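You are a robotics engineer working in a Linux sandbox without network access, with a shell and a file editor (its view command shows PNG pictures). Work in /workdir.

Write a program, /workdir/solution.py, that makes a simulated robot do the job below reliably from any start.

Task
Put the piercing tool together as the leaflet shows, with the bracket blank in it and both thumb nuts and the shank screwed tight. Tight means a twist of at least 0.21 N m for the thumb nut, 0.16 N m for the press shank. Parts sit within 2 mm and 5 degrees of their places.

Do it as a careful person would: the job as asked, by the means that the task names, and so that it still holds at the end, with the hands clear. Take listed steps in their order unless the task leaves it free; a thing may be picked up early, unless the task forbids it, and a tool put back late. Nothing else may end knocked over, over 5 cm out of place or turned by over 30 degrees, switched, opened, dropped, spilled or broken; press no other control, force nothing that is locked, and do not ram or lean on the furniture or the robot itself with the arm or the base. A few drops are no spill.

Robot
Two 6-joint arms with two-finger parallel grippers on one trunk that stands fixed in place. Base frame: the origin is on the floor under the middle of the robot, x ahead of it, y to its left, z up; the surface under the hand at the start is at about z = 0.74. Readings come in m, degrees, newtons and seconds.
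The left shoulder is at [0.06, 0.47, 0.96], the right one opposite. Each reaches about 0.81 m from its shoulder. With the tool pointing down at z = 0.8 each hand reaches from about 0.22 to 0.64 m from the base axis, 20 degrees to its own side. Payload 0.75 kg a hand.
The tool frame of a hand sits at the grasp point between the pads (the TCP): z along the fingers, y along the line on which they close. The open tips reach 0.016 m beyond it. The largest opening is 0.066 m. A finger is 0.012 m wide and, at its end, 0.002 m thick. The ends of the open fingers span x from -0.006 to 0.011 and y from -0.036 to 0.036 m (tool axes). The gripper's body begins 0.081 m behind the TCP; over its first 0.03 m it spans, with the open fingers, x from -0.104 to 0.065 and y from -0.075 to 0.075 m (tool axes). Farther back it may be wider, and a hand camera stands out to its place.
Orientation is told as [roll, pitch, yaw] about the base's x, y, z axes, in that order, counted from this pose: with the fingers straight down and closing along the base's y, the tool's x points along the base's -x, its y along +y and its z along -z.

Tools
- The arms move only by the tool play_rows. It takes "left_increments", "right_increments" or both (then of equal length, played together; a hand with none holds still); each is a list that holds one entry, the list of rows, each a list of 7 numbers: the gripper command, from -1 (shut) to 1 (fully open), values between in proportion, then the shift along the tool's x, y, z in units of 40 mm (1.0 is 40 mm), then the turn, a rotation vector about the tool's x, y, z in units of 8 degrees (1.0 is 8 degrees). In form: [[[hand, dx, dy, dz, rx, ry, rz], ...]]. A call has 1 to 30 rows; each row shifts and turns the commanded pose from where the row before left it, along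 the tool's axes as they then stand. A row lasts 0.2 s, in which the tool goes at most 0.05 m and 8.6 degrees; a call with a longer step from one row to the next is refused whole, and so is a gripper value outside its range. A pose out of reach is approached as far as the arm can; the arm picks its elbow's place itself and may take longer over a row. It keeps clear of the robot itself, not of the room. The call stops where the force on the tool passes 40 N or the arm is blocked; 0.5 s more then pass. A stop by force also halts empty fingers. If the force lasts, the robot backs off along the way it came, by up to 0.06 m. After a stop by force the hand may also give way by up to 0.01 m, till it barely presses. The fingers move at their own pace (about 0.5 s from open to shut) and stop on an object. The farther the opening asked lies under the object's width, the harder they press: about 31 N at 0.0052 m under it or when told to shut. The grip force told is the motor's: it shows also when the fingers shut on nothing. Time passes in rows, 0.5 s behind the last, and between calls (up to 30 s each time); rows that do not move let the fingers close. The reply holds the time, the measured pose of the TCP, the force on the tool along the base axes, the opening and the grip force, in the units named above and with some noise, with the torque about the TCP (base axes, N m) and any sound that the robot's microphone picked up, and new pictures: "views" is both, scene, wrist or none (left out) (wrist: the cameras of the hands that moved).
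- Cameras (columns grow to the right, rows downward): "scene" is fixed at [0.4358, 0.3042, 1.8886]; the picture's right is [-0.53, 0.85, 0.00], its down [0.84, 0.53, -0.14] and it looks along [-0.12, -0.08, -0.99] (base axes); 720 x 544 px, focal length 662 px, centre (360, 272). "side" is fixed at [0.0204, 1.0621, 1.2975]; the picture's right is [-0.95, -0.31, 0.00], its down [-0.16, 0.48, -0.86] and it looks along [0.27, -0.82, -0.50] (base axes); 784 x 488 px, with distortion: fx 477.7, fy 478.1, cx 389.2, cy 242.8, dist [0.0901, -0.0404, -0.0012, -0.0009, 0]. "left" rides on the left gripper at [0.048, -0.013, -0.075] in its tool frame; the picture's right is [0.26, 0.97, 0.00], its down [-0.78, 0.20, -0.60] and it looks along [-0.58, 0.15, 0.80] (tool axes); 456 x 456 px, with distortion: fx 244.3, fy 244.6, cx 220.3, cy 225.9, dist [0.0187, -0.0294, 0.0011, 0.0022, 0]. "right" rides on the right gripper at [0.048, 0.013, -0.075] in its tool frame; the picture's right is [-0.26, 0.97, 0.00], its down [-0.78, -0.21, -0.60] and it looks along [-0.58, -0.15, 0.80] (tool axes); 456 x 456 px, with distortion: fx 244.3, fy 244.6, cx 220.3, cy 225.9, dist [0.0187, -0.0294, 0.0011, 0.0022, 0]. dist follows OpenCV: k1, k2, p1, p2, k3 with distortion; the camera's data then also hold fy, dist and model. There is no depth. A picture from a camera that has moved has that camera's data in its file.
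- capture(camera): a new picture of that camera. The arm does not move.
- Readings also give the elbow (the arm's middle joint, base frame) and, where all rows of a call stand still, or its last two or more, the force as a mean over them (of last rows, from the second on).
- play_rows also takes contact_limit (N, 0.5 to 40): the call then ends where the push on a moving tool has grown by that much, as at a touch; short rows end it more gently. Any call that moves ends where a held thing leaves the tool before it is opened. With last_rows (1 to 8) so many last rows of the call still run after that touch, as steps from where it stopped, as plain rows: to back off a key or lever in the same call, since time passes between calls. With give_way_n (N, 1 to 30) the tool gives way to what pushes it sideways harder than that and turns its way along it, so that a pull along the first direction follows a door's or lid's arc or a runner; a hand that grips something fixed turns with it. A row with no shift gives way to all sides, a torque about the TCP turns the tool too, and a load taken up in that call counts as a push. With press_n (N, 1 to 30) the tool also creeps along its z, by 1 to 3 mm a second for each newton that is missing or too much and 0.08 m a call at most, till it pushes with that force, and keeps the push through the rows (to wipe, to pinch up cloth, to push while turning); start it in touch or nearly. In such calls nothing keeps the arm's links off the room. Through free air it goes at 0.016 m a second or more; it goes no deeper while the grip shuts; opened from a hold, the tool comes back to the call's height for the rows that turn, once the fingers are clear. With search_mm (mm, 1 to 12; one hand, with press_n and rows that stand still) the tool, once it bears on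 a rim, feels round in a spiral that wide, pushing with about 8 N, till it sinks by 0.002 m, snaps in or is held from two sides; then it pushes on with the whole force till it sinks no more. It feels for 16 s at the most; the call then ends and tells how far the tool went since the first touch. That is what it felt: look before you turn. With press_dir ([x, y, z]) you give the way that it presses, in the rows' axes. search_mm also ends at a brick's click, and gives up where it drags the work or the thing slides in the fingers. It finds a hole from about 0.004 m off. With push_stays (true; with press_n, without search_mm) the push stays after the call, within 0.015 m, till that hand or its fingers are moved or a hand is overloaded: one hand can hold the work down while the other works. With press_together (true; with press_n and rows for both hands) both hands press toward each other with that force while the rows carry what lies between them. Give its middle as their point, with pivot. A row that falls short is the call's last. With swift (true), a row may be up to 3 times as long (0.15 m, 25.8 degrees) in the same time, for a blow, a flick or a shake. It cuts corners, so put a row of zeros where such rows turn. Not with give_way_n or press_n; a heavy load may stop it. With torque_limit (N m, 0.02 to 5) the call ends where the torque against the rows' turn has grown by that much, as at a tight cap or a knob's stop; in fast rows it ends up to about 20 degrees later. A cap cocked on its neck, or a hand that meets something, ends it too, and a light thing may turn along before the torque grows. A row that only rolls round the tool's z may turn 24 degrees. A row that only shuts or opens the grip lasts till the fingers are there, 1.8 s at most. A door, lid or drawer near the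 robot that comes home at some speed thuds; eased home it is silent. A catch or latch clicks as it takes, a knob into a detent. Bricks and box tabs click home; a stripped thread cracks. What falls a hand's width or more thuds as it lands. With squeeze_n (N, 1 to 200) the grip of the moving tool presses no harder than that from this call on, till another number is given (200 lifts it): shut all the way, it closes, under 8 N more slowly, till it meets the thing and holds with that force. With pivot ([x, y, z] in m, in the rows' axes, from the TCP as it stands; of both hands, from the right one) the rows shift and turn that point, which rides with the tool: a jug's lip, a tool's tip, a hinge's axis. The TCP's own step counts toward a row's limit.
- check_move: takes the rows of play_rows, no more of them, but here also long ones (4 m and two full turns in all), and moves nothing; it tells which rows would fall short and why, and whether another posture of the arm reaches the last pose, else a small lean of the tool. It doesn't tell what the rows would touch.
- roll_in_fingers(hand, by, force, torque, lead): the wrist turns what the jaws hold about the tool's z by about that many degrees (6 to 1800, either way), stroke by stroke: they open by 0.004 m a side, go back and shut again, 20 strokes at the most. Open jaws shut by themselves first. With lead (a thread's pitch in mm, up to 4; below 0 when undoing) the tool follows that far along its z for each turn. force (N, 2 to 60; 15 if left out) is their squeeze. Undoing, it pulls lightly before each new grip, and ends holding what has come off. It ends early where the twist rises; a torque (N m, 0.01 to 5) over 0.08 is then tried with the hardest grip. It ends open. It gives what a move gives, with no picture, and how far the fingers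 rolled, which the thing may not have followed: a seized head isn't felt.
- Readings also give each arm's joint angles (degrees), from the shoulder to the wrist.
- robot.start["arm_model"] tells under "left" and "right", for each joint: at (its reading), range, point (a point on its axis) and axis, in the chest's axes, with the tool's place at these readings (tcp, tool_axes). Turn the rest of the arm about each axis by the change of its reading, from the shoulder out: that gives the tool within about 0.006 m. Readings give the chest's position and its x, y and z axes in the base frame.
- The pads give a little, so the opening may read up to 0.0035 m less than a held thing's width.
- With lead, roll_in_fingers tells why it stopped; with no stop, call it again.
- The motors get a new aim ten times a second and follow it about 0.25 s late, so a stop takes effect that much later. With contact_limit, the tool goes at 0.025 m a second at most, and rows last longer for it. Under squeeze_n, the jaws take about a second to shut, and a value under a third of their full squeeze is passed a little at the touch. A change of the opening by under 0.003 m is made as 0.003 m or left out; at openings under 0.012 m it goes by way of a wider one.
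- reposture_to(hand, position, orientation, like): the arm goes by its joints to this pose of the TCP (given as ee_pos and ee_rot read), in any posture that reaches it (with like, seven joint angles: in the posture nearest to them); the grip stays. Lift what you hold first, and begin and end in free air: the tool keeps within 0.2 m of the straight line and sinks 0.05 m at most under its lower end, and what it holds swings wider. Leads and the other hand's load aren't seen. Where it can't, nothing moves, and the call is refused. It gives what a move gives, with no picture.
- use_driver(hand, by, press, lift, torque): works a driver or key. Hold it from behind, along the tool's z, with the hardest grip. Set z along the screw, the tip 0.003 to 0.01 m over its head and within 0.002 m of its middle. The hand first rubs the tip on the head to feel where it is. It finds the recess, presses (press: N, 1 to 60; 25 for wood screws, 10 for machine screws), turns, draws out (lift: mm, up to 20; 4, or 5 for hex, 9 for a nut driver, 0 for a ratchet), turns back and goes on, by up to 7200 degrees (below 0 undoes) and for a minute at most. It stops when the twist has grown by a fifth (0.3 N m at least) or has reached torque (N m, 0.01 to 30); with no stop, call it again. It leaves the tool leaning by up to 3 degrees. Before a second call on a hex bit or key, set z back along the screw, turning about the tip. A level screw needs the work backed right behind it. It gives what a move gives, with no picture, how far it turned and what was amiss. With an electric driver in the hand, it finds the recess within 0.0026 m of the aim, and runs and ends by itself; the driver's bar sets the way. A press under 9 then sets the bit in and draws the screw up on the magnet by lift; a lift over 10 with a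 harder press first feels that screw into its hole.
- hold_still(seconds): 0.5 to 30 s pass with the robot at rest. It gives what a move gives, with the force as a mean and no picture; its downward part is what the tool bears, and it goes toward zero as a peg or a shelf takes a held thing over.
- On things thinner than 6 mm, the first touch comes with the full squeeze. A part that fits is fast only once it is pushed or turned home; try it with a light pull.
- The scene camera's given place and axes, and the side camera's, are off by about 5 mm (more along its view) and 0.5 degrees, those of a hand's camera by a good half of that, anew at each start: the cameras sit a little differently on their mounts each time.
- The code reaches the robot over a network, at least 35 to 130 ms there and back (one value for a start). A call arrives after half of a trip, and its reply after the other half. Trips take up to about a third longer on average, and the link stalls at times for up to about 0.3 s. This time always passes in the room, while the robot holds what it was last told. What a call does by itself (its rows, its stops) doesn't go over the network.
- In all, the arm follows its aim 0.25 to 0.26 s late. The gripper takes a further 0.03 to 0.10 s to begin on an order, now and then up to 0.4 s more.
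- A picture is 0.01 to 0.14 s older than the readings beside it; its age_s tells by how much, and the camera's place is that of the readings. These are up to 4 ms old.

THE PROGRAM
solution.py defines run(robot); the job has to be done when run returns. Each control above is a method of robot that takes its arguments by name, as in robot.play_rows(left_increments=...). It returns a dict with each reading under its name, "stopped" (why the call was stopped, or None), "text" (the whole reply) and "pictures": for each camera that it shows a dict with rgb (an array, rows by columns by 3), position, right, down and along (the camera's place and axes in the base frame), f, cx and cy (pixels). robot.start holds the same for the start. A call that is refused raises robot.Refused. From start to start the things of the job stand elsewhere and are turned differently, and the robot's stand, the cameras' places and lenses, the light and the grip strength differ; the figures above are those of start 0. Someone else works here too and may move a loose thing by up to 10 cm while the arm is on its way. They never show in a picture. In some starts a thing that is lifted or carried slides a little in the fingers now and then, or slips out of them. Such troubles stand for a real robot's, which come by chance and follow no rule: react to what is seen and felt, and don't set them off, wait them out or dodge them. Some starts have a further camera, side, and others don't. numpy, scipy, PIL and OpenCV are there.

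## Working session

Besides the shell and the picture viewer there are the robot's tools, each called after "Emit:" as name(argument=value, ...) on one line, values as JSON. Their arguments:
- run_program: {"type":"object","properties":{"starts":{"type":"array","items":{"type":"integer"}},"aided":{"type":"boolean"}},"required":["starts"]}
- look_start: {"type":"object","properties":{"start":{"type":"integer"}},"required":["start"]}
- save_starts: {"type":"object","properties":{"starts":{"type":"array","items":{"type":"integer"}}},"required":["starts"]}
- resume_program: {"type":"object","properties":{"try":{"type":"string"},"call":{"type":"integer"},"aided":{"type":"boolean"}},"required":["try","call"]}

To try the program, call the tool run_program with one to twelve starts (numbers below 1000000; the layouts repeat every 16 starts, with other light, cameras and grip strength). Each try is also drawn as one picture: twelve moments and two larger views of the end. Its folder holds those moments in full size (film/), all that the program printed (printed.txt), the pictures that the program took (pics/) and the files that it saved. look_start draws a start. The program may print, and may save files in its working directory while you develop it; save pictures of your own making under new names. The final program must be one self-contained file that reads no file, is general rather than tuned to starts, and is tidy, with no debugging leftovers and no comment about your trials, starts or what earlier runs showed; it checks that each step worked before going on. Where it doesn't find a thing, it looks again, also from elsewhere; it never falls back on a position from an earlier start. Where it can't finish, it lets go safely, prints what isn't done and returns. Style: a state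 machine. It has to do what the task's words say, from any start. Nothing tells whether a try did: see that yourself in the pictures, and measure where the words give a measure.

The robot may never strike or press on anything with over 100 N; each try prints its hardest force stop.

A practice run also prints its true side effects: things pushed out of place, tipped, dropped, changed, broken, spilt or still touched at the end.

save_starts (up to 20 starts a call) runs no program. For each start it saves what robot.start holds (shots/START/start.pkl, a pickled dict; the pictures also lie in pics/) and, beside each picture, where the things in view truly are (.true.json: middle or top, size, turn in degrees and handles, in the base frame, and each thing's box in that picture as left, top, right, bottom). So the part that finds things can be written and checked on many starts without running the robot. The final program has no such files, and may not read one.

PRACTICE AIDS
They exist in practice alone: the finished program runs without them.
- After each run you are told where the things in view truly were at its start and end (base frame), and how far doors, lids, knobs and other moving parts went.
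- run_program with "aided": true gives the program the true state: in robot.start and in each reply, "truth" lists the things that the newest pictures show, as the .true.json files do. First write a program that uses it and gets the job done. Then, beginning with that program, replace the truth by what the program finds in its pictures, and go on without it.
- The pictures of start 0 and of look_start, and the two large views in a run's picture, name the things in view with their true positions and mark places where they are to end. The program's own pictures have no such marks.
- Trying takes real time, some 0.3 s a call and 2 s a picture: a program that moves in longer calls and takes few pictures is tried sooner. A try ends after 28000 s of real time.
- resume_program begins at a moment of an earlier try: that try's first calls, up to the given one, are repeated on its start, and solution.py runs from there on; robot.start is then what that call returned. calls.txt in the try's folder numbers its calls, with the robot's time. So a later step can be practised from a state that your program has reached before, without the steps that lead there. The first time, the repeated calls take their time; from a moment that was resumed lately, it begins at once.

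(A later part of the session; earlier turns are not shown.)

```bash
cd /workdir && cat src/s80_job.py
```

```text
# ------------------------------------------------------------------ the job

PLATE_PLAY = spread_of(np.array([0.25, 0.25, 0]), np.array([0, 0, 0.2]))
SLIP = spread_of(np.array([2.5, 0.1, 3]), np.array([0.5, 7, 0.5]))
STIFF, TWIST_MARGIN = 0.15, 0.075  # N m: more than a free thread reads; the wrist's friction and the reading's noise
MOST_TRIES, MOST_MISSES, MOST_STROKES, MOST_STIFF_STROKES, MOST_EARLY_CARRIES = 14, 12, 80, 12, 10


class Job:
    """The state machine: each state is a method that returns the next state, or None at the end."""

    def __init__(self, robot):
        self.bench = Bench(robot)
        self.steps = list(STEPS)
        self.ready = self.giving_up = False
        self.leg = self.spin = self.shift = self.angle = self.earlier = self.suspected = None
        self.early_carries = 0
        self.begin_step()

    def begin_step(self):
        self.tries = self.searches = self.vain_looks = self.strokes = self.stiff_strokes = self.pulls = 0
        self.failures, self.misses, self.spots = [], [], []
        self.placed = None

    def advance(self, state):
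        try:
            return state()
        except (Trouble, self.bench.robot.Refused) as trouble:
            print("Trouble:", trouble)
            self.tries += 1
            if state in (self.pick, self.take, self.slide, self.set_down):
                self.failures.append(self.leg.tool)
            return self.recover if self.tries < MOST_TRIES + 4 else self.report

    # ---- looking around

    def clear_view(self, outward=90 * DEG):
        for hand in self.bench.hands:
            park(self.bench, hand, outward)
            if hand.grip < 1:
                hand.set_opening(WIDEST)
        return self.bench.look_from_above()

    def look_at(self, hand, point, distance, shunned=(), slant=0.0):
        """Takes the hand's camera to a view of the point, the other hand out of the way; None if it cannot get there."""
        T = viewpoint(self.bench, hand, point, distance, shunned, slant)
        if T is None:
            return None
        for other in self.bench.hands:
            if other is not hand:
                park(self.bench, other)
        travel(self.bench, hand, T)
        return self.bench.look(hand)

    def survey_from_near(self, point, distance, doubtful=()):
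        """Notes what a hand's camera shows round the point; the doubtful things there are found anew."""
        bench = self.bench
        view = self.look_at(bench.hands[0 if point[1] > 0 else 1], point, distance)
        if view:
            for thing in list(bench.things):
                if thing in doubtful:
                    bench.forget(thing)
                elif thing.kind is BASE or thing in bench.loose() and length(thing.middle - point) < thing.kind.shape.radius + 40 * MM:
                    view.observe(thing)
            bench.survey(view)

    def sweep(self, distance, sought=None):
        """Looks with the hands' cameras at the parts of the table that count as unseen, till the sought kind turns up."""
        bench, tried, close = self.bench, np.zeros(MAP_SIZE, bool), distance < 0.3
        for _ in range(14):
            unseen = bench.unseen & ~tried & (cv2.dilate(bench.top.astype(np.uint8), disc(30 * MM)) > 0)
            for kind, margin in ((BASE, 10 * MM), (LEAFLET, 15 * MM)):
                if bench.first(kind):
                    unseen &= ~footprint(bench.first(kind), margin if close else 45 * MM)
            unseen = cv2.morphologyEx(unseen.astype(np.uint8), cv2.MORPH_OPEN, disc(10 * MM))
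            area = unseen * cv2.GaussianBlur(unseen.astype(np.float32), (0, 0), 30) * (2 * np.pi * (30 * CELL) ** 2)
            if area.max() < (0.0002 if close else 0.002) or (sought and any(thing.kind is sought for thing in bench.things if thing.parent is bench.room)):
                break
            point = MAP_POINTS[np.unravel_index(area.argmax(), MAP_SIZE)].astype(float)
            tried |= np.linalg.norm(MAP_POINTS - point, axis=2) < 60 * MM
            self.survey_from_near(point, distance)

    def find_base(self):
        """Finds the base and the leaflet: from above, with the arms in one stance after another, else with the hands' cameras."""
        bench = self.bench
        for outward in (90 * DEG, 20 * DEG, 55 * DEG):
            view = self.clear_view(outward)
            bench.start_afresh()
            bench.survey(view)
            if bench.first(BASE):
                break
        for kind in (LEAFLET, BASE):
            if not bench.first(kind):
                bench.unseen = WORK_AREA.copy()
                self.sweep((0.4, 0.33, 0.46)[self.tries % 3], kind)
        if not bench.first(BASE):
            raise Trouble("the base is not in sight")
        return self.calibrate

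    def calibrate(self):
        """Learns the errors of the arms and their cameras from several sights of the base."""
        bench, base = self.bench, self.bench.first(BASE)
        for hand in reversed(bench.hands):
            poses, sights = [], 0
            for distance in (0.3, 0.26, 0.22, 0.28, 0.24):
                view = sights < 3 and self.look_at(hand, base.middle, distance + 0.015 * (self.tries % 3), poses)
                if view:
                    poses.append(hand.pose)
                    view.observe_fingers()
                    if view.observe(base, least_share=PLAINLY_SEEN):
                        sights += 1
                        if bench.first(LEAFLET):
                            view.observe(bench.first(LEAFLET))
            if sights < 2:
                raise Trouble("the " + hand.side + " camera does not see the base where it should")
        return self.take_stock

    def take_stock(self):
        bench = self.bench
        view = self.clear_view()
        view.observe(bench.first(BASE))
        bench.clear_map()
        bench.survey(view)
        self.sweep(0.3)
        if any(self.surplus(step.kind) < 0 for step in self.steps if step.kind not in TWINS):
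            self.look_again([thing for thing in bench.loose() if self.surplus(thing.kind) > 0 and thing.kind.shape.radius < SMALL], 0.22)
        self.ready = True
        self.begin_step()
        return self.choose

    def surplus(self, kind):
        """How many more of the kind are thought to lie on the table than are still needed."""
        return sum(thing.kind is kind for thing in self.bench.loose()) - sum(step.kind is kind for step in self.steps)

    def look_again(self, doubtful, distance, sought=None):
        """Looks from straight above at each odd patch and each doubtful thing, then at what was hidden, till the sought kind turns up."""
        bench, known = self.bench, list(self.bench.things)
        points = bench.odd_spots() + [thing.middle for thing in doubtful]
        while points:
            point, points = points[0], [other for other in points if length(other - points[0]) > 40 * MM]
            self.survey_from_near(point, distance, [thing for thing in doubtful if length(thing.middle - point) <= 40 * MM])
            if any(thing.kind is sought and thing not in known for thing in bench.things):
                return
        self.sweep(distance, sought)

    def search(self):
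        """Looks for a missing part: at odd patches, among the spare things, among all that it may be taken for, then everywhere."""
        bench, kind = self.bench, self.steps[0].kind
        doubtful = [thing for thing in bench.loose() if thing.kind.shape.radius < 2.5 * kind.shape.radius]
        spare = [thing for thing in doubtful if self.surplus(thing.kind) > 0 and thing.kind is not BLOCK]
        for thing in spare:
            if TWINS.get(thing.kind) is kind and not thing.examined:
                thing.kind, thing.rest = kind, kind.rests[0]
                return self.choose
        alike = [thing for thing in spare if thing.kind.colour == kind.colour and not thing.examined]
        for spot in bench.odd_spots() + [thing.middle for thing in alike] if kind.round and len(self.spots) < 4 else []:
            if all(length(spot - other) > 20 * MM for other in self.spots):
                self.spots.append(spot)
                for thing in alike:
                    if length(thing.middle - spot) < 30 * MM:
                        bench.forget(thing)
                self.suspected = kind, hidden_poses(bench, kind, spot)
                return self.look_closely if self.suspected[1] else self.search
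        self.searches += 1
        if self.searches > 4:
            return self.give_up
        if self.searches > 2:
            bench.unseen, self.spots = WORK_AREA.copy(), []
        again = [thing for thing in bench.loose() if thing.kind is kind or thing in (spare if self.searches == 1 else doubtful)]
        self.look_again(again, (0.2, 0.18, 0.27, 0.22)[self.searches - 1] + 0.9 * kind.shape.radius, kind)
        return self.choose

    def look_closely(self):
        """Looks from three sides at where a lost part is suspected, and keeps the pose that the views bear out best."""
        bench, (kind, starts), poses = self.bench, self.suspected, []
        guesses = [Guess(bench, kind, *start) for start in starts]
        middle, radius = np.mean([guess.middle for guess in guesses], 0), kind.shape.radius
        first, second = bench.hands if (middle[1] > 0) == (self.vain_looks != 2 or bool(self.spots)) else bench.hands[::-1]
        try:
            for hand, slant in ((first, 15), (first, 35), (first, 35), (second, 15), (second, 35), (second, 35)):
                view = len(poses) < 3 and self.look_at(hand, middle, 0.14 + radius, poses, slant * DEG)
                if view:
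                    poses.append(hand.pose)
                    self.watch_tool(view)
                    for guess in guesses:
                        guess.weigh(view)
                    guesses.sort(key=lambda guess: -guess.worth)
                    while len(guesses) > 60 // len(poses):
                        bench.belief.remove(guesses.pop())
            if guesses[0].borne_out:
                guesses.pop(0).adopt(bench)
                self.vain_looks = 0
        finally:
            for guess in guesses:
                bench.belief.remove(guess)
        return self.choose

    # ---- getting a part

    def choose(self):
        if not self.steps:
            return self.finish
        bench, step = self.bench, self.steps[0]
        if self.tries >= MOST_TRIES:
            return self.give_up
        view = self.clear_view()
        lost = not (self.leg and self.leg.thing in bench.things or any(thing.fallen for thing in bench.loose()))
        if lost and self.earlier and self.vain_looks < 2:
            self.vain_looks += 1
            self.suspected = self.earlier[0], fallen_poses(bench, view, *self.earlier)
            if self.suspected[1]:
                return self.look_closely
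        bench.survey(view)
        self.leg = self.early_leg()
        if self.leg:
            self.early_carries += 1
        else:
            legs = [Planner(bench, thing, step, self.failures).first_leg() for thing in bench.loose() if thing.kind is step.kind]
            self.leg = min(filter(None, legs), key=lambda leg: (not leg.thing.fallen, leg.cost), default=None)
            self.tries += bool(legs)
        if self.leg and not (self.earlier and self.earlier[0] is self.leg.thing.kind):
            self.earlier = self.leg.thing.kind, view.picture
        return self.pick if self.leg else self.search

    def early_leg(self):
        """A carry that takes a later step's part out of a place where the growing tool would bar the way to it."""
        for thing in self.bench.loose() if self.early_carries < MOST_EARLY_CARRIES else []:
            due = next((k for k, step in enumerate(self.steps) if step.kind is thing.kind), 0)
            leg = due and Planner(self.bench, thing, self.steps[due], self.failures, self.steps[:due]).early_leg()
            if leg:
                return leg
        return None

    def pick(self):
        bench, leg = self.bench, self.leg
        hand, thing, grip = leg.hand, leg.thing, leg.grip
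        expected, kind = leg.tool, thing.kind
        travel(bench, hand, raised(expected, LOOK_RISE))
        view = bench.look(hand)
        view.observe(bench.first(BASE))
        near = [other for other in bench.loose() if length(other.middle - thing.middle) < other.kind.shape.radius + 90 * MM]
        if not bench.examine(view, thing):
            self.failures.append(expected)
            for other in near:
                if other is thing or not other.examined and view.observe(other) is False:
                    bench.forget(other)
            bench.survey(view)
            return self.choose
        for other in near:
            if other is not thing:
                view.observe(other)
        if (thing.kind is not kind or length(between(expected, leg.tool)[3:]) > 30 * DEG
                or np.isinf(Planner(bench, thing, self.steps[0]).table_costs(hand.side, leg.tool[None], grip)[0])):
            return self.choose
        hand.set_opening(grip.to_take + 3 * MM * bool(leg.skew))
        above = raised(leg.tool, 20 * MM)
        glide(hand, above)
        if not settle(hand, above, 2 * MM) and miss(hand, above)[2] < -2.5 * MM:
            return self.let_be
        return self.slide if isinstance(grip, Press) else self.take

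    def take(self):
        hand, thing, grip = self.leg.hand, self.leg.thing, self.leg.grip
        if lower(hand, self.leg.tool, 10 * MM, 5) < 3 * MM and self.bench.look(hand).observe(thing):
            settle(hand, raised(self.leg.tool, -0.5 * MM), 1.2 * MM, 1.2 * MM)
            hand.set_opening(0)
            if hand.grips(grip.width):
                self.take_into_hand()
                return self.drag if grip is thing.kind.ends else self.lift
            hand.set_opening(grip.to_take + 3 * MM * bool(self.leg.skew))
        return self.let_be

    def let_be(self):
        """Draws back from a part that the fingers did not get round."""
        hand, thing = self.leg.hand, self.leg.thing
        self.failures.append(self.leg.tool)
        hand.bias = np.zeros(6)
        glide(hand, raised(hand.pose, LOOK_RISE))
        if thing.fallen:
            self.bench.forget(thing)
        else:
            thing.lay(self.bench.room, thing.rest, thing.place, 4, 5)
        return self.choose

    def slide(self):
        """Presses the fingertips on a part that no grip can get at, and slides it into the open."""
        bench, leg = self.bench, self.leg
        hand, thing = leg.hand, leg.thing
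        bench.look(hand).observe(thing)
        settle(hand, raised(leg.tool, 5 * MM), 0.8 * MM, 2 * MM)
        way = way_into_the_open(bench, hand, thing)
        lower(hand, raised(leg.tool, -9 * MM), 3 * MM, 3)
        pressing = raised(hand.pose, -4 * hand.softness())
        hand.follow([hand.reading_at(shifted(pressing, share * way)) for share in np.linspace(0, 1, 8)], 3 * MM)
        hand.bias = np.zeros(6)
        glide(hand, raised(hand.pose, LOOK_RISE))
< truncated lines 297-369 >
...eg.stop[0], leg.stop[0].place_of(hand.pose @ inverse(leg.hold)), *((4, 5) if leg.pivoted else (1.5, 2)))
        self.let_go(35 * MM)
        return self.give_up if self.giving_up else self.choose

    # ---- fitting it

    @property
    def seat(self):
        return self.bench.seat_of(self.steps[0])

    def tool_over_seat(self, height):
        return raised(self.seat @ self.spin, height) @ inverse(self.leg.thing.local)

    def watch_tool(self, view):
        """Sees where the base and the larger parts on it are from here; the plates have some play."""
        base = self.bench.first(BASE)
        view.observe(base)
        for thing in self.bench.things:
            if thing.parent is base and thing is not self.placed and thing.kind in (DIE_PLATE, PUNCH_PLATE, TOP_PLATE, NUT):
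                thing.loosen(PLATE_PLAY * (thing.kind is not NUT))
                view.observe(thing)

    def bring(self):
        bench, hand, thing, step = self.bench, self.leg.hand, self.leg.thing, self.steps[0]
        costs = Planner(bench, thing, step).seat_costs(hand.side, self.leg.grip, inverse(thing.local)[None], -1 * MM)[0]
        if np.isinf(costs.min()):
            raise Trouble("the " + thing.kind.name + " cannot be brought to its seat as it is held")
        self.spin, self.misses = spins(thing.kind, True)[costs.argmin()], []
        travel(bench, hand, shifted(self.tool_over_seat(step.entry + HOVER), step.outside * self.seat[:3, 0]))
        return self.line_up

    def line_up(self):
        hand, step = self.leg.hand, self.steps[0]
        if len(self.misses) >= MOST_MISSES:
            raise Trouble("the " + step.name + " does not go in")
        self.shift, sights = likeliest_hole(self.misses), 0
        for _ in range(3):
            view = self.bench.look(hand)
            self.watch_tool(view)
            sights += self.watch_held(view)
            if self.leg.pivoted:
                raise Trouble("the " + step.kind.name + " has turned in the fingers")
            goal = shifted(self.tool_over_seat(step.entry + 3 * MM), self.shift)
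            near = length(miss(hand, goal)[:2]) < 2.5 * MM and length(miss(hand, goal)) < 5 * MM
            settle(hand, goal, 0.5 * MM, 2 * MM)
            if near and sights:
                break
        if not sights:
            raise Trouble("the " + step.kind.name + " is not seen in the fingers")
        return self.insert

    def insert(self):
        """Lowers the part into its guide, and sees that it went in rather than gave way in the fingers."""
        hand, thing, step = self.leg.hand, self.leg.thing, self.steps[0]
        depth, before = min(5 * MM, step.entry - step.drop), thing.local
        left = lower(hand, shifted(self.tool_over_seat(step.entry - depth), self.shift), 3 * MM, thing.kind.weight + 4)
        self.watch_held(self.bench.look(hand))
        corners = thing.kind.shape.corners
        given = (carry(hand.pose @ thing.local, corners) - carry(hand.pose @ before, corners))[:, 2].max()
        if step.torque:
            return self.start_thread
        return self.back_off if left + max(given - 1.5 * MM, 0) >= 2 * MM or self.leg.pivoted else self.push_home

    def push_home(self):
        hand, weight, drop = self.leg.hand, self.leg.thing.kind.weight, self.steps[0].drop
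        if lower(hand, self.tool_over_seat(drop + 2 * MM), 10 * MM, weight + 8) >= 2 * MM:
            return self.back_off
        left = lower(hand, self.tool_over_seat(drop or -5 * MM), 3.5 * MM, weight + 3)
        return self.release if left < (2 if drop else 7) * MM else self.back_off

    def back_off(self):
        hand, step = self.leg.hand, self.steps[0]
        landed = -miss(hand, self.tool_over_seat(step.entry))
        if abs(landed[2]) < 3 * MM:
            self.bench.note_touch(self.leg.thing, self.bench.fitted(step.host), landed[2] + 0.5 * MM)
        self.misses.append(landed)
        glide(hand, raised(hand.pose, max(0, -landed[2]) + 5 * MM), 6 * MM)
        return self.line_up

    def leave_on_seat(self, height, off=np.zeros(6)):
        base, self.placed = self.bench.first(BASE), self.leg.thing
        spread = spread_of(np.array([0.6, 0.6, 0.15 + height / MM]), np.array([0.1, 0.1, 0.4]))
        self.placed.put(base, inverse(base.pose) @ raised(nudged(self.seat, off), height), spread)
        self.leg.hand.hold(None)

    def release(self):
        self.leave_on_seat(0)
        self.let_go(self.steps[0].entry + HOVER)
        return self.check

    # ---- screwing it down

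    def tool_on_screw(self, angle):
        """The tool's pose on the part, turned clockwise about the screw's axis."""
        return raised(self.seat @ self.spin @ pose(rot_z(-angle)), 3.5 * MM) @ self.leg.grasp

    def swing_to(self, angle):
        """Turns the hand about the screw: by the wrist alone if the tool is upright, else with the whole arm."""
        hand, start, self.angle = self.leg.hand, self.angle, angle
        if tilt_of(self.leg.grasp) < 1 * DEG:
            return hand.roll(angle - start)
        angles = np.linspace(start, angle, int(abs(angle - start) / (8 * DEG)) + 2)
        path, bias = np.array([hand.reading_at(self.tool_on_screw(angle)) for angle in angles]), hand.bias
        stopped = hand.follow(path[1:] + (hand.joints - path[0]) * (hand.grip < -0.9))
        hand.bias = bias
        return stopped

    def start_thread(self):
        """Turns the part onto its thread and tries it with a light pull, before the fingers let go of it."""
        hand, thing = self.leg.hand, self.leg.thing
        lower(hand, self.tool_over_seat(0), 3 * MM, thing.kind.weight + 3)
        landed = -miss(hand, self.tool_over_seat(self.steps[0].entry))
        self.angle = self.pulls = self.stiff_strokes = 0
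        self.swing_to(min(120 * DEG, room_to_turn(self.bench, hand, self.tool_on_screw, thing)[1]))
        if comes_up(hand, 3):
            self.misses.append(landed)
            glide(hand, raised(hand.pose, max(0, -landed[2]) + 3 * MM), 6 * MM)
            return self.line_up
        self.leave_on_seat(4 * MM)
        return self.turn

    def turn(self):
        """One stroke, in bits that get short as the twist rises; it ends before slipping fingers can creep off the part."""
        hand, grip = self.leg.hand, self.leg.grip
        needed = self.steps[0].torque + TWIST_MARGIN + 0.1 * np.sin(tilt_of(hand.pose))
        start, end, peak = self.angle, room_to_turn(self.bench, hand, self.tool_on_screw, self.placed)[1], 0.0
        while self.angle < end - 1 * DEG and peak < needed and hand.grips(grip.width + 1 * MM):
            if self.swing_to(min(end, self.angle + (8 if peak > STIFF or self.stiff_strokes else 20) * DEG)):
                break
            if hand.twist > STIFF:
                peak = max(peak, hand.twist - 0.07)
                hand.rest(3)
                peak = max(peak, hand.twist)
            if peak > STIFF:
                end = min(end, self.angle + 40 * DEG)
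            elif self.angle - start > 45 * DEG:
                self.pulls = self.stiff_strokes = 0
        self.strokes += 1
        self.stiff_strokes += peak > STIFF
        self.pulls += peak >= needed
        done = self.pulls >= 2 or self.stiff_strokes >= MOST_STIFF_STROKES or self.strokes % MOST_STROKES == 0
        slipped_off = hand.opening < grip.width - 6 * MM
        if not slipped_off:
            hand.set_opening(grip.to_take)
        if done or slipped_off:
            self.leave_screw()
            return self.check if done else self.return_to_screw
        return self.regrip

    def leave_screw(self):
        glide(self.leg.hand, raised(self.leg.hand.pose, 30 * MM), 8 * MM)

    def regrip(self):
        hand, grip = self.leg.hand, self.leg.grip
        start, end = room_to_turn(self.bench, hand, self.tool_on_screw, self.placed)
        hand.relax()
        if self.swing_to(max(start, end - 90 * DEG) if self.stiff_strokes else start):
            raise Trouble("the hand does not turn back")
        self.watch_tool(self.bench.look(hand))
        goal = self.tool_on_screw(self.angle)
        if length(miss(hand, goal)) < 9 * MM:
            settle(hand, goal, (1.2 if self.stiff_strokes else 1.8) * MM, 2.2 * MM, 8)
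            hand.set_opening(0)
            if hand.grips(grip.width):
                hand.relax()
                return self.turn
            hand.set_opening(grip.to_take)
        raise Trouble("the fingers miss the " + self.placed.kind.name)

    def reach_round_placed(self, height, opening):
        """Brings the open fingers down round the part, which sits that high over its seat; returns the way left."""
        hand, step = self.leg.hand, self.steps[0]

        def tool(rise):
            return raised(self.seat @ self.spin, height + rise) @ self.leg.grasp

        hand.set_opening(opening)
        travel(self.bench, hand, shifted(tool(30 * MM), step.outside * self.seat[:3, 0]))
        self.watch_tool(self.bench.look(hand))
        settle(hand, tool(30 * MM if step.torque else 14 * MM), 1.5 * MM, 3 * MM)
        return lower(hand, tool(0), 10 * MM if step.torque else 5 * MM, 5)

    def return_to_screw(self):
        self.angle = 0
        if self.reach_round_placed(3.5 * MM, self.leg.grip.to_take) > 4 * MM:
            raise Trouble("the fingers land on the " + self.placed.kind.name)
        return self.regrip

    # ---- checking, recovering and ending

    def check(self):
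        """Measures how the part sits; looks again from other sides before it calls that wrong."""
        bench, hand, thing, step = self.bench, self.leg.hand, self.placed, self.steps[0]
        poses, off, is_bush = [], None, thing.kind is BUSH
        for spread in (spread_of(np.array([1.2, 1.2, 2]), 2), spread_of(np.array([2, 2, 5]), 5), spread_of(np.array([4, 4, 9]), 8)):
            view = self.look_at(hand, thing.middle + 10 * MM * UP * is_bush, 0.12 + 0.6 * thing.kind.shape.radius, poses, 45 * DEG)
            if view:
                poses.append(hand.pose)
                self.watch_tool(view)
                if is_bush and view.shows_bore(self.seat):
                    return self.next_step(np.zeros(6))
                if view.observe(thing, spread):
                    off = between(self.seat, thing.pose)
                    if not is_bush and length(off[:2]) < 2 * MM and -2.8 * MM < off[2] < 2.2 * MM and tilt_of(thing.pose) < 4 * DEG:
                        if step.torque and self.pulls < 2:
                            break
                        return self.next_step(off * [1, 1, 0, 0, 0, not thing.kind.round])
        self.tries += 1
        if self.tries > MOST_TRIES:
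            return self.give_up
        if off is not None and step.torque and length(off[:2]) < 2.5 * MM:
            self.pulls, self.stiff_strokes = min(self.pulls, 1), min(self.stiff_strokes, 1)
            return self.return_to_screw
        if off is not None and length(off[:2]) > 15 * MM:
            return self.lose_placed
        return self.take_back

    def next_step(self, off):
        self.leave_on_seat(0, off)
        self.steps.pop(0)
        self.begin_step()
        return self.choose

    def take_back(self):
        """Takes a part that sits wrong, or is not seen, off its seat; if the fingers find nothing there, it has fallen."""
        hand, thing, grip, step = self.leg.hand, self.placed, self.leg.grip, self.steps[0]
        height = np.clip(between(self.seat, thing.pose)[2], step.drop, step.entry)
        self.reach_round_placed(height, min(grip.to_take + 4 * MM, WIDEST))
        hand.set_opening(max(grip.width - 8 * MM, 0))
        if hand.opening < grip.width - 4.5 * MM:
            self.let_go(step.entry + HOVER)
            return self.lose_placed
        thing.put(hand, inverse(self.leg.grasp), carried_spread(lever(inverse(self.leg.grasp)[:3, 3] - grip.pad), SLIP))
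        hand.hold(thing)
        self.placed = None
        if not comes_up(hand, 4):
            return self.release
        glide(hand, raised(hand.pose, step.entry - height + HOVER), 5 * MM)
        self.watch_held(self.bench.look(hand))
        self.leg.stop = Planner(self.bench, thing, step, self.failures).way_out(self.leg)
        return self.set_down

    def lose_placed(self):
        self.bench.forget(self.placed)
        self.placed = None
        return self.choose

    def recover(self):
        """Gets the hands into free air, and a part that is still held back onto the table."""
        bench = self.bench
        for hand in bench.hands:
            hand.rest()
            thing = hand.held
            if thing and hand.opening < self.leg.grip.width - 5 * MM:
                if self.leg.stop is None and length((thing.pose - self.seat)[:2, 3]) < 8 * MM:
                    self.leave_on_seat(0)
                else:
                    bench.forget(thing)
                    hand.hold(None)
            if not hand.held and hand.grip < 0 and self.leg:
                hand.set_opening(self.leg.grip.to_let_go)
            hand.bias = np.zeros(6)
            if any(Route(bench, hand).rise() for _ in range(2)):
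                hand.guess_aim()
                hand.reset_aim()
            elif hand.held:
                return self.leave_here
            if hand.held:
                self.leg.stop = Planner(bench, thing, self.steps[0], self.failures).way_out(self.leg)
                return self.set_down
        if self.giving_up or self.tries > MOST_TRIES:
            return self.give_up
        return self.check if self.placed else self.choose if self.ready else self.find_base

    def leave_here(self):
        """Lowers a part that the arm cannot raise till it rests, and lets go of it."""
        hand, thing = self.leg.hand, self.leg.thing
        height = carry(thing.pose, thing.kind.shape.corners)[:, 2].min() - TABLE
        hand.bias = np.zeros(6)
        lower(hand, raised(hand.pose, -height - 5 * MM), 6 * MM, thing.kind.weight + 3)
        if length((thing.pose - self.seat)[:2, 3]) < 15 * MM:
            return self.release
        thing.lay(self.bench.room, thing.rest, thing.place, 6, 8)
        self.let_go(35 * MM)
        return self.give_up if self.giving_up else self.choose

    def give_up(self):
        self.giving_up = True
        return self.recover if any(hand.held for hand in self.bench.hands) else self.finish

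    def finish(self):
        for hand in self.bench.hands:
            park(self.bench, hand)
        return self.report

    def report(self):
        if self.steps:
            print("Not done:", ", ".join(step.name for step in self.steps))
        else:
            print("The piercing tool is together, with the nuts and the shank tight.")


def footprint(thing, margin):
    mask = np.zeros(MAP_SIZE, np.uint8)
    fill_hull(mask, (carry(thing.pose, thing.kind.shape.corners)[:, :2] - MAP_CORNER) / CELL)
    return cv2.dilate(mask, disc(margin)) > 0


def run(robot):
    job = Job(robot)
    state = job.find_base
    while state:
        state = job.advance(state)
```

```bash
cd /workdir && cat lq.sh lf.sh; ls runs | tail -20; sed -n 295,372p src/s80_job.py; cat src/s45_arm.py
```

```text
#!/bin/bash
# lq.sh RUN from to : key events
./lf.sh $1 ${2:-0} ${3:-99999} | grep "STATE\|DROP\|LANDED\|plan\|adopt\|PRINT\|survey.*(\|reject\|fallen\|DONE\|EXC" | grep -v "STATE \(choose\|pick\|check\)"
#!/bin/bash
# lf.sh RUN from to : short log
awk -v a=${2:-0} -v b=${3:-99999} '{n=substr($1,2)+0; if(n>=a&&n<=b)print}' runs/$1/log.txt | grep -v "  move\|see.* base\|see.* die plate\|truth\|roll\|mean\|STATE \(line_up\|insert\|push_home\|release\|regrip\|turn\|lift\|take \|bring\|back_off\)" | sed 's/ cpu [0-9]*//; s/ [0-9]*s\]/]/; s/   */ /g' | cut -c1-130
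044_start89
044_start91
045_start83
046_start83
047_start84
048_start91
049_start85
050_start85
051_start100
051_start101
051_start102
051_start103
051_start106
051_start108
051_start96
051_start97
051_start98
051_start99
052_start108
053_start108
        hand.bias = np.zeros(6)
        glide(hand, raised(hand.pose, LOOK_RISE))
        hand.set_opening(WIDEST)
        bench.forget(thing)
        bench.survey(bench.look(hand))
        return self.choose

    def take_into_hand(self):
        """The fingers have shut: they have centred the part and laid it square to themselves."""
        leg = self.leg
        hand, thing, spot = leg.hand, leg.thing, carry(leg.grasp, leg.grip.pad)
        local = thing.seen_from(hand)[0] @ leg.spin
        R = rot_exp(np.cross(local[:3, :3] @ leg.grasp[:3, 1], [0, 1, 0])) @ local[:3, :3]
        local = pose(R, carry(local, spot) * [1, 0, 1] - R @ spot)
        thing.put(hand, local, carried_spread(lever(local[:3, 3] - leg.grip.pad), spread_of(np.array([0.6, 0.3, 0.6]), np.array([1, 2, 1]))))
        hand.hold(thing)
        self.vain_looks = 0

    def watch_held(self, view):
        """Sees how the part now sits in the fingers."""
        thing = view.hand.held
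        pivot = lever(thing.local[:3, 3] - self.leg.grip.pad)
        thing.loosen(carried_spread(pivot, spread_of(0.05, 0.15)))
        return any(view.observe(thing, carried_spread(pivot, scale * SLIP)) for scale in (1, 6))

    def drag(self):
        hand, thing = self.leg.hand, self.leg.thing
        drag_nearer(self.bench, hand, shoulder_load(hand.joints, hand.payload) - 1.5)
        thing.lay(self.bench.room, thing.rest, thing.place, 4, 5)
        self.let_go(35 * MM)
        return self.choose

    def lift(self):
        hand = self.leg.hand
        for limit in (LIFTING_LIMIT, LIFTING_LIMIT - 0.6, LIFTING_LIMIT - 1.2):
            if shoulder_load(hand.joints, hand.payload) > limit:
                drag_nearer(self.bench, hand, limit - 0.2)
            start = hand.pose
            glide(hand, raised(start, 16 * MM), 5 * MM)
            if hand.pose[2, 3] - start[2, 3] > 7 * MM:
                break
            hand.bias = np.zeros(6)
            glide(hand, start)
        else:
            raise Trouble("the " + hand.held.kind.name + " does not come off the table")
        if not self.watch_held(self.bench.look(hand)):
            raise Trouble("the " + hand.held.kind.name + " is not seen in the fingers")
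        return self.set_down if self.leg.stop else self.bring

    def let_go(self, rise):
        hand = self.leg.hand
        hand.set_opening(self.leg.grip.to_let_go)
        hand.hold(None)
        hand.rest()
        glide(hand, raised(hand.pose, rise), 8 * MM)

    def set_down(self):
        bench, leg = self.bench, self.leg
        hand, thing = leg.hand, leg.thing
        planner = Planner(bench, thing, self.steps[0])
        if np.isinf(planner.stop_pose(leg, leg.stop)[0]):
            leg.stop = planner.way_out(leg)
        goal = planner.stop_pose(leg, leg.stop)[1]

        def over_table(height):
            T = goal @ leg.hold
            return raised(T, TABLE + height - carry(T @ thing.local, thing.kind.shape.corners)[:, 2].min())

        travel(bench, hand, over_table(15 * MM))
        view = bench.look(hand)
        view.observe(bench.first(BASE))
        self.watch_held(view)
        glide(hand, over_table(6 * MM))
        lower(hand, raised(goal @ leg.hold, -6 * MM), 4 * MM, thing.kind.weight + 3)
        thing.lay(bench.room, leg.stop[0], leg.stop[0].place_of(hand.pose @ inverse(leg.hold)), *((4, 5) if leg.pivoted else (1.5, 2)))
        self.let_go(35 * MM)
        return self.give_up if self.giving_up else self.choose

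# ------------------------------------------------------------------ driving an arm

ROW_SHIFT, ROW_TURN, ROWS_PER_CALL = 40 * MM, 8 * DEG, 30
SAG = np.array([0, 0.16, 0.14, 0.5, 0.5, 0]) * DEG  # for each N m of load
PLAY, PLAY_UNDER_LOAD = np.array([[0.27, 0.22, 0.2, 0, 0, 0], [0, 0.07, 0.09, 0, 0, 0]]) * DEG
LEARNING = np.array([0.7, 0.7, 0.7, 0.35, 0.35, 0.35])
MOST_BIAS = np.array([1, 1.2, 1.6, 2, 2, 2]) * DEG  # beyond that, something is in the way
UNMOVED = np.array([0.04, 0.04, 0.05, 0, 0, 0]) * DEG


class Arm:
    """Moves one arm, in the terms of its own readings, and makes up for the sag and the play of its joints.

    A joint follows its aim only once that leads it by the joint's play. What the joints are off beyond that is
    learnt as bias. The commanded pose is kept count of, since rows only tell how it is to change.
    """

    def __init__(self, robot, side):
        self.robot, self.side = robot, side
        self.grip, self.payload = 1.0, 0.0
        self.bias, self.heading = np.zeros(6), np.zeros(6)
        self.note(robot.start)
        self.aim, self.aim_known = self.joints, False

    def note(self, reply):
        side = self.side
        mirror = -1 if side == "left" else 1
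        q = np.radians(reply[side + "_joint angles"])[[0, 1, 3, 4, 5, 6]] * [mirror, 1, 1, mirror, 1, mirror]
        told = pose(Rotation.from_euler("xyz", reply[side + "_ee_rot"], degrees=True).as_matrix() @ TOOL_DOWN,
                    reply[side + "_ee_pos"])
        weights = np.array([8, 8, 8, 1, 1, 1])
        J = jacobian(side, q) * weights[:, None]
        self.joints = q + np.linalg.solve(J.T @ J + np.eye(6), J.T @ (weights * between(tool_at(side, q), told)))
        self.opening = reply[side + "_opening"]
        self.force = np.array(reply[side + "_contact_force"], float)
        self.reply = reply

    def _aim_for(self, q, heading):
        load = gravity_load(self.side, q) - 1.3 * self.payload * jacobian(self.side, q)[2]
        return q - SAG * load - self.bias + heading * (PLAY + PLAY_UNDER_LOAD * np.abs(load))

    def softness(self):
        """How far the tool stays over its aim for each newton that holds it up."""
        return 1.3 * SAG @ jacobian(self.side, self.joints)[2] ** 2

    def guess_aim(self):
        """For after a call that has moved the commanded pose by itself."""
        self.aim, self.aim_known = self._aim_for(self.joints, 0), False

    def reset_aim(self):
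        """Commands the present aim outright; for free air."""
        T = tool_at(self.side, self.aim)
        self.note(self.robot.reposture_to(
            hand=self.side, position=T[:3, 3].tolist(), like=self.reply[self.side + "_joint angles"],
            orientation=Rotation.from_matrix(T[:3, :3] @ TOOL_DOWN).as_euler("xyz", degrees=True).tolist()))
        self.bias, self.aim_known = np.zeros(6), True

    def _timed(self, path, pace):
        """One point of path for each row: at most pace apart, and closer at both ends."""
        path = np.vstack([self.joints, path])
        poses = [tool_at(self.side, q) for q in path]
        steps = np.array([between(A, B) for A, B in zip(poses, poses[1:])])
        spans = np.max([np.linalg.norm(steps[:, :3], axis=1), np.linalg.norm(steps[:, 3:], axis=1) * pace / (7.5 * DEG),
                        np.abs(np.diff(path, axis=0)).max(1) * pace / (9 * DEG)], 0)
        along = np.concatenate([[0], np.cumsum(spans + 1e-9)])
        for count in range(1, 400):
            sizes = np.minimum(np.minimum(np.arange(count) + 1, count - np.arange(count)) * 12 * MM, pace)
            if sizes.sum() >= along[-1]:
                break
        marks = np.cumsum(sizes) * along[-1] / sizes.sum()
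        return np.stack([np.interp(marks, along, joint) for joint in path.T], 1)

    def _rows_along(self, path):
        """For each row: the row, the aim that it leads to and the joints that are then due."""
        rows, last, due, self.heading = [], self.aim, self.joints, np.zeros(6)
        for q in path:
            moves = np.abs(q - due) >= UNMOVED
            self.heading = np.where(moves, np.sign(q - due), self.heading)
            due = np.where(moves, q, due)
            aim = self._aim_for(due, self.heading)
            step = between(tool_at(self.side, last), tool_at(self.side, aim))
            count = int(max(length(step[:3]) / (1.2 * ROW_SHIFT), length(step[3:]) / (1.05 * ROW_TURN))) + 1
            aims = np.linspace(last, aim, count + 1)
            for start, end in zip(aims, aims[1:]):
                A = tool_at(self.side, start)
                step = between(A, tool_at(self.side, end))
                row = np.concatenate([[self.grip], step[:3] @ A[:3, :3] / ROW_SHIFT, step[3:] @ A[:3, :3] / ROW_TURN])
                rows.append((row.tolist(), end, due))
            last = aim
        return rows

    def play(self, rows, **options):
        self.note(self.robot.play_rows(**{self.side + "_increments": [rows]}, **options))
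        return self.reply["stopped"]

    def follow(self, path, pace=36 * MM, **options):
        """Passes along the joints of path; returns why it was stopped, or None."""
        plan = self._rows_along(self._timed(path, pace))
        for first in range(0, len(plan), ROWS_PER_CALL):
            rows, aims, dues = zip(*plan[first:first + ROWS_PER_CALL])
            stopped = self.play(list(rows), **options)
            if stopped or "out of reach" in self.reply["text"] or np.abs(self.joints - dues[-1]).max() > 8 * DEG:
                self.guess_aim()
                return stopped or "the " + self.side + " arm fell short"
            self.aim = aims[-1]
        self.bias = np.clip(self.bias + LEARNING * (self.joints - dues[-1]), -MOST_BIAS, MOST_BIAS)
        return None

    def relax(self):
        """Aims at where the arm is, so that no joint presses on."""
        self.follow([self.joints])

    def roll(self, angle):
        """Turns the last joint alone; returns why it was stopped, or None."""
        count = int(abs(angle) / (21 * DEG)) + 1
        stopped = self.play([[self.grip, 0.0, 0.0, 0.0, 0.0, 0.0, angle / count / ROW_TURN]] * count)
        self.aim = self.aim + [0, 0, 0, 0, 0, angle]
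        if stopped:
            self.guess_aim()
        return stopped

    @property
    def twist(self):
        """The torque (N m) with which the wrist turns clockwise, as seen along the fingers."""
        return -tool_at(self.side, self.joints)[:3, 2] @ self.reply[self.side + "_ft_torque"]

    def grips(self, width):
        return -4.5 * MM < self.opening - width < 2.5 * MM

    def set_opening(self, opening, **options):
        self.grip = float(np.clip(2 * opening / WIDEST - 1, -1, 1))
        self.rest(**options)

    def rest(self, rows=1, **options):
        return self.play([[self.grip] + [0.0] * 6] * rows, **options)

    def capture(self):
        """A picture from the hand's camera, taken once the arm has come to rest."""
        for _ in range(4):
            before = tool_at(self.side, self.joints)
            self.rest(views="wrist")
            if length(between(before, tool_at(self.side, self.joints))[:3]) < 1.5 * MM:
                break
        return Picture(self.reply["pictures"][self.side])
```

```bash
cd /workdir && awk '{n=substr($1,2)+0; if(n>=40&&n<=82)print}' runs/051_start98/log.txt | sed 's/ cpu [0-9]*//; s/ [0-9]*s\]/]/; s/   */ /g' | cut -c1-190
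```

```text
[40] see40 die plate True 0.76 n1921 d0.2 [ 0.1 0. -0.2 -0.1 0.1 0.2]
[40] STATE bring die plate
[42] move l 266.8 off [-4.4 1. -5.3 0.3 0.9 0.1] F [ 0.4 2. -4.5] b [-0.1 0.3 0.5 -0.1 0.1 0.2] 
[42] STATE line_up die plate
[43] see43 base True 0.93 n1451 d1.4 [-0.8 -0.8 0.1 0.1 0.2 0. ]
[43] see43 die plate True 0.82 n1957 d0.5 [-0. -0.1 0.1 0.1 0.1 0.2]
[44] move l 3.6 off [-0.4 0.1 -1.8 -0.1 0.2 0.1] F [-3. 4.3 -5.1] b [-0.1 0.4 0.6 -0.2 0.1 0.2] 
[45] move l 2.0 off [ 1.6 -2.4 2.7 -0.7 -0.3 0.3] F [-3.6 4.4 -6.1] b [-0.1 0.4 0.1 -0.2 0.1 0.1] 
[46] move l 3.7 off [ 0.8 -1.3 2.2 -0.6 -0.3 0.3] F [ 0.5 -1.6 -5.6] b [-0.1 0.3 0.1 -0.2 -0.1 -0.2] 
[47] move l 2.8 off [-1. 0.9 -1.7 0.2 0.3 0.1] F [ 2. -3.4 -7.1] b [-0.1 0.4 0.2 -0.2 -0. -0.2] 
[48] move l 2.2 off [-0.8 0.8 -1.6 0.2 0.3 0.1] F [ 5.2 -6. -8.7] b [-0.1 0.4 0.2 -0.3 0. -0.1] 
[49] see49 base True 0.94 n1357 d0.6 [ 0. -0.1 0.3 -0. -0. 0.1]
[49] see49 die plate True 0.80 n1917 d0.1 [-0.1 -0. 0. 0. -0.1 0. ]
[50] move l 2.0 off [-1. 0.1 -1.4 0.1 0.4 -0.1] F [ 3.2 -4.4 -9. ] b [-0.1 0.4 0.3 -0.4 0.1 -0. ] 
[51] move l 1.7 off [ 0.2 0.3 -0.3 0.1 -0.1 0.1] F [ 2.8 -5. -9.7] b [-0.1 0.5 0.3 -0.4 0.1 -0. ] 
[51] STATE insert die plate
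[52] move l 2.9 off [-0.2 0.7 -3.6 -0. 0. -0.2] F [ 6.7 -9. -7.1] b [-0. 0.5 0.7 -0.3 -0.2 -0.1] 
[53] move l 0.5 off [-0.3 0.4 -0.1 0.2 0.1 -0.2] F [-2. 2.3 -6.5] b [-0.1 0.4 0.3 -0.4 0.1 0.1] 
[54] move l 1.6 off [ 1.6 -2.5 4.4 -0.6 -0.4 0.1] F [-5. 5.9 -5.5] b [-0.1 0.4 -0.1 -0.4 0.1 -0.1] 
[55] move l 6.5 off [ 1.1 -2.2 4.6 -0.7 -0.4 0. ] F [-2.2 2.6 -1.7] b [-0.1 0.2 0.3 -0.3 -0.1 -0.2] 
[56] move l 6.7 off [ 1.4 -2.5 6.1 -0.8 -0.4 0. ] F [-3.3 1.7 -0.8] b [-0.1 0.2 0.1 -0.4 0. -0.1] 
[57] move l 8.2 off [ 1.5 -2.8 7.3 -0.5 -0.6 -0.1] F [-2.6 1. 5.2] b [-0.2 0.2 -0. -0.3 0.1 -0.1] 
[58] move l 9.4 off [ 1.6 -3.8 8.8 -0.9 -0.6 -0.1] F [-2.7 0.6 0.9] b [-0.2 0.1 -0. -0.4 0. -0.1] 
[59] move l 11.1 off [ 1.5 -4.1 9.9 -0.6 -1.1 0. ] F [-1.6 -2. 4.2] b [-0.3 0.1 -0.1 -0.1 0.1 -0.2] 
[60] move l 12.1 off [ 1.9 -4.2 11.3 -0.8 -1.2 0.2] F [-5.1 2.4 3.5] b [-0.3 0. -0.1 -0.1 0.2 -0.3] 
[61] move l 13.7 off [ 2. -4.5 12.7 -0.6 -1.2 0.1] F [-8. 6. 5.5] b [-0.3 -0. -0.2 -0.1 0.2 -0.2] 
[62] move l 15.1 off [ 2.1 -4.5 14. -0.7 -1.4 0.1] F [-5.7 2.4 7.3] b [-0.3 -0.1 -0. -0. 0.2 -0.3] 
[63] move l 16.3 off [ 2. -5.3 15.4 -0.8 -1.5 0. ] F [-7.6 6.5 9.8] b [-0.3 -0.3 0. -0. 0.1 -0.3] 
[64] move l 17.8 off [ 2. -6.1 16.5 -1.3 -1.5 0.2] F [-4.9 1.3 6.2] b [-0.3 -0.4 0.1 -0.1 0.1 -0.4] 
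[65] move l 19.1 off [ 1.9 -7.4 16.6 -1.4 -1.6 0.1] F [-8.1 7.9 8.3] b [-0.4 -0.2 -0.2 -0.1 0.1 -0.4] 
[66] see66 die plate True 0.76 n1929 d8.9 [-0.6 0.3 -1.2 -0.2 -1.5 -0.9]
[66] STATE push_home die plate
[67] move l 8.8 off [ 0.6 -2.4 5. -0.8 -0.4 0. ] F [ 2.4 -4.8 -6.3] b [-0.1 0.2 0.3 -0.3 -0. -0.2] 
[68] move l 9.1 off [ 1.2 -4. 8.2 -0.9 -0.8 -0.1] F [-4.2 3.5 1.2] b [-0.2 0.1 0.2 -0.2 -0. -0.2] 
[69] move l 10.5 off [ 1.3 -4.8 9.5 -0.8 -1.1 0. ] F [-5.9 4.5 1.4] b [-0.3 0.1 -0.1 -0.1 0.1 -0.3] 
[70] move l 12.0 off [ 1.5 -5.8 11.1 -1.1 -1.1 -0. ] F [-3.2 1.4 3.8] b [-0.3 0. -0.1 -0.2 0. -0.3] 
[71] move l 14.1 off [ 1.6 -6. 12.4 -1. -1.3 -0. ] F [-3. -1.5 5.7] b [-0.3 0. -0.2 -0.1 0.1 -0.3] 
[72] move l 15.3 off [ 1.2 -6.9 12.9 -1.5 -1.4 0.1] F [-4.6 3.4 5. ] b [-0.3 -0.1 0.1 -0.1 -0. -0.5] 
[73] move l 16.0 off [ 1.4 -7.8 14.1 -1.8 -1.4 0. ] F [-1.5 0.4 4.5] b [-0.4 -0.2 0.2 -0.1 -0.1 -0.5] 
[74] move l 17.5 off [ 1.5 -8.9 15.5 -1.7 -1.4 -0. ] F [-7. 5.7 5.4] b [-0.4 -0.1 -0.2 -0.2 0. -0.4] 
[75] move l 19.3 off [ 1.4 -9.6 16.6 -2.1 -1.5 0. ] F [-5.2 2.2 6.7] b [-0.4 -0.2 -0.1 -0.2 -0.1 -0.4] 
[76] move l 20.6 off [ 1.5 -9.7 18.2 -2. -1.5 0. ] F [-4.6 0.7 7.1] b [-0.4 -0.3 -0.2 -0.2 -0. -0.4] 
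[77] move l 22.0 off [ 1.7 -10. 19.5 -1.9 -1.4 0. ] F [-10.7 8.3 9. ] b [-0.4 -0.3 -0.4 -0.3 0.1 -0.3] 
[78] move l 23.4 off [ 1.8 -10.1 20.9 -1.9 -1.7 0. ] F [-4.3 -0.1 9.4] b [-0.4 -0.4 -0.3 -0.2 0.1 -0.4] 
[78] STATE release die plate
[79] grip l 66.0 -> 65.9 0.0 
[81] move l 14.7 off [ 0.9 -0. 0.5 0.2 0. 0.1] F [-0.5 -1.8 -1.6] b [-0.1 0.7 -0.3 -0.4 0.3 0.1] 
[81] STATE check die plate
[82] move l 51.6 off [ 3.4 -0.8 7.3 -0.6 -0.9 -0.3] F [-3.9 4.2 1.1] b [ 0. 0.3 -0.2 -0.3 0.1 0.2] 
```

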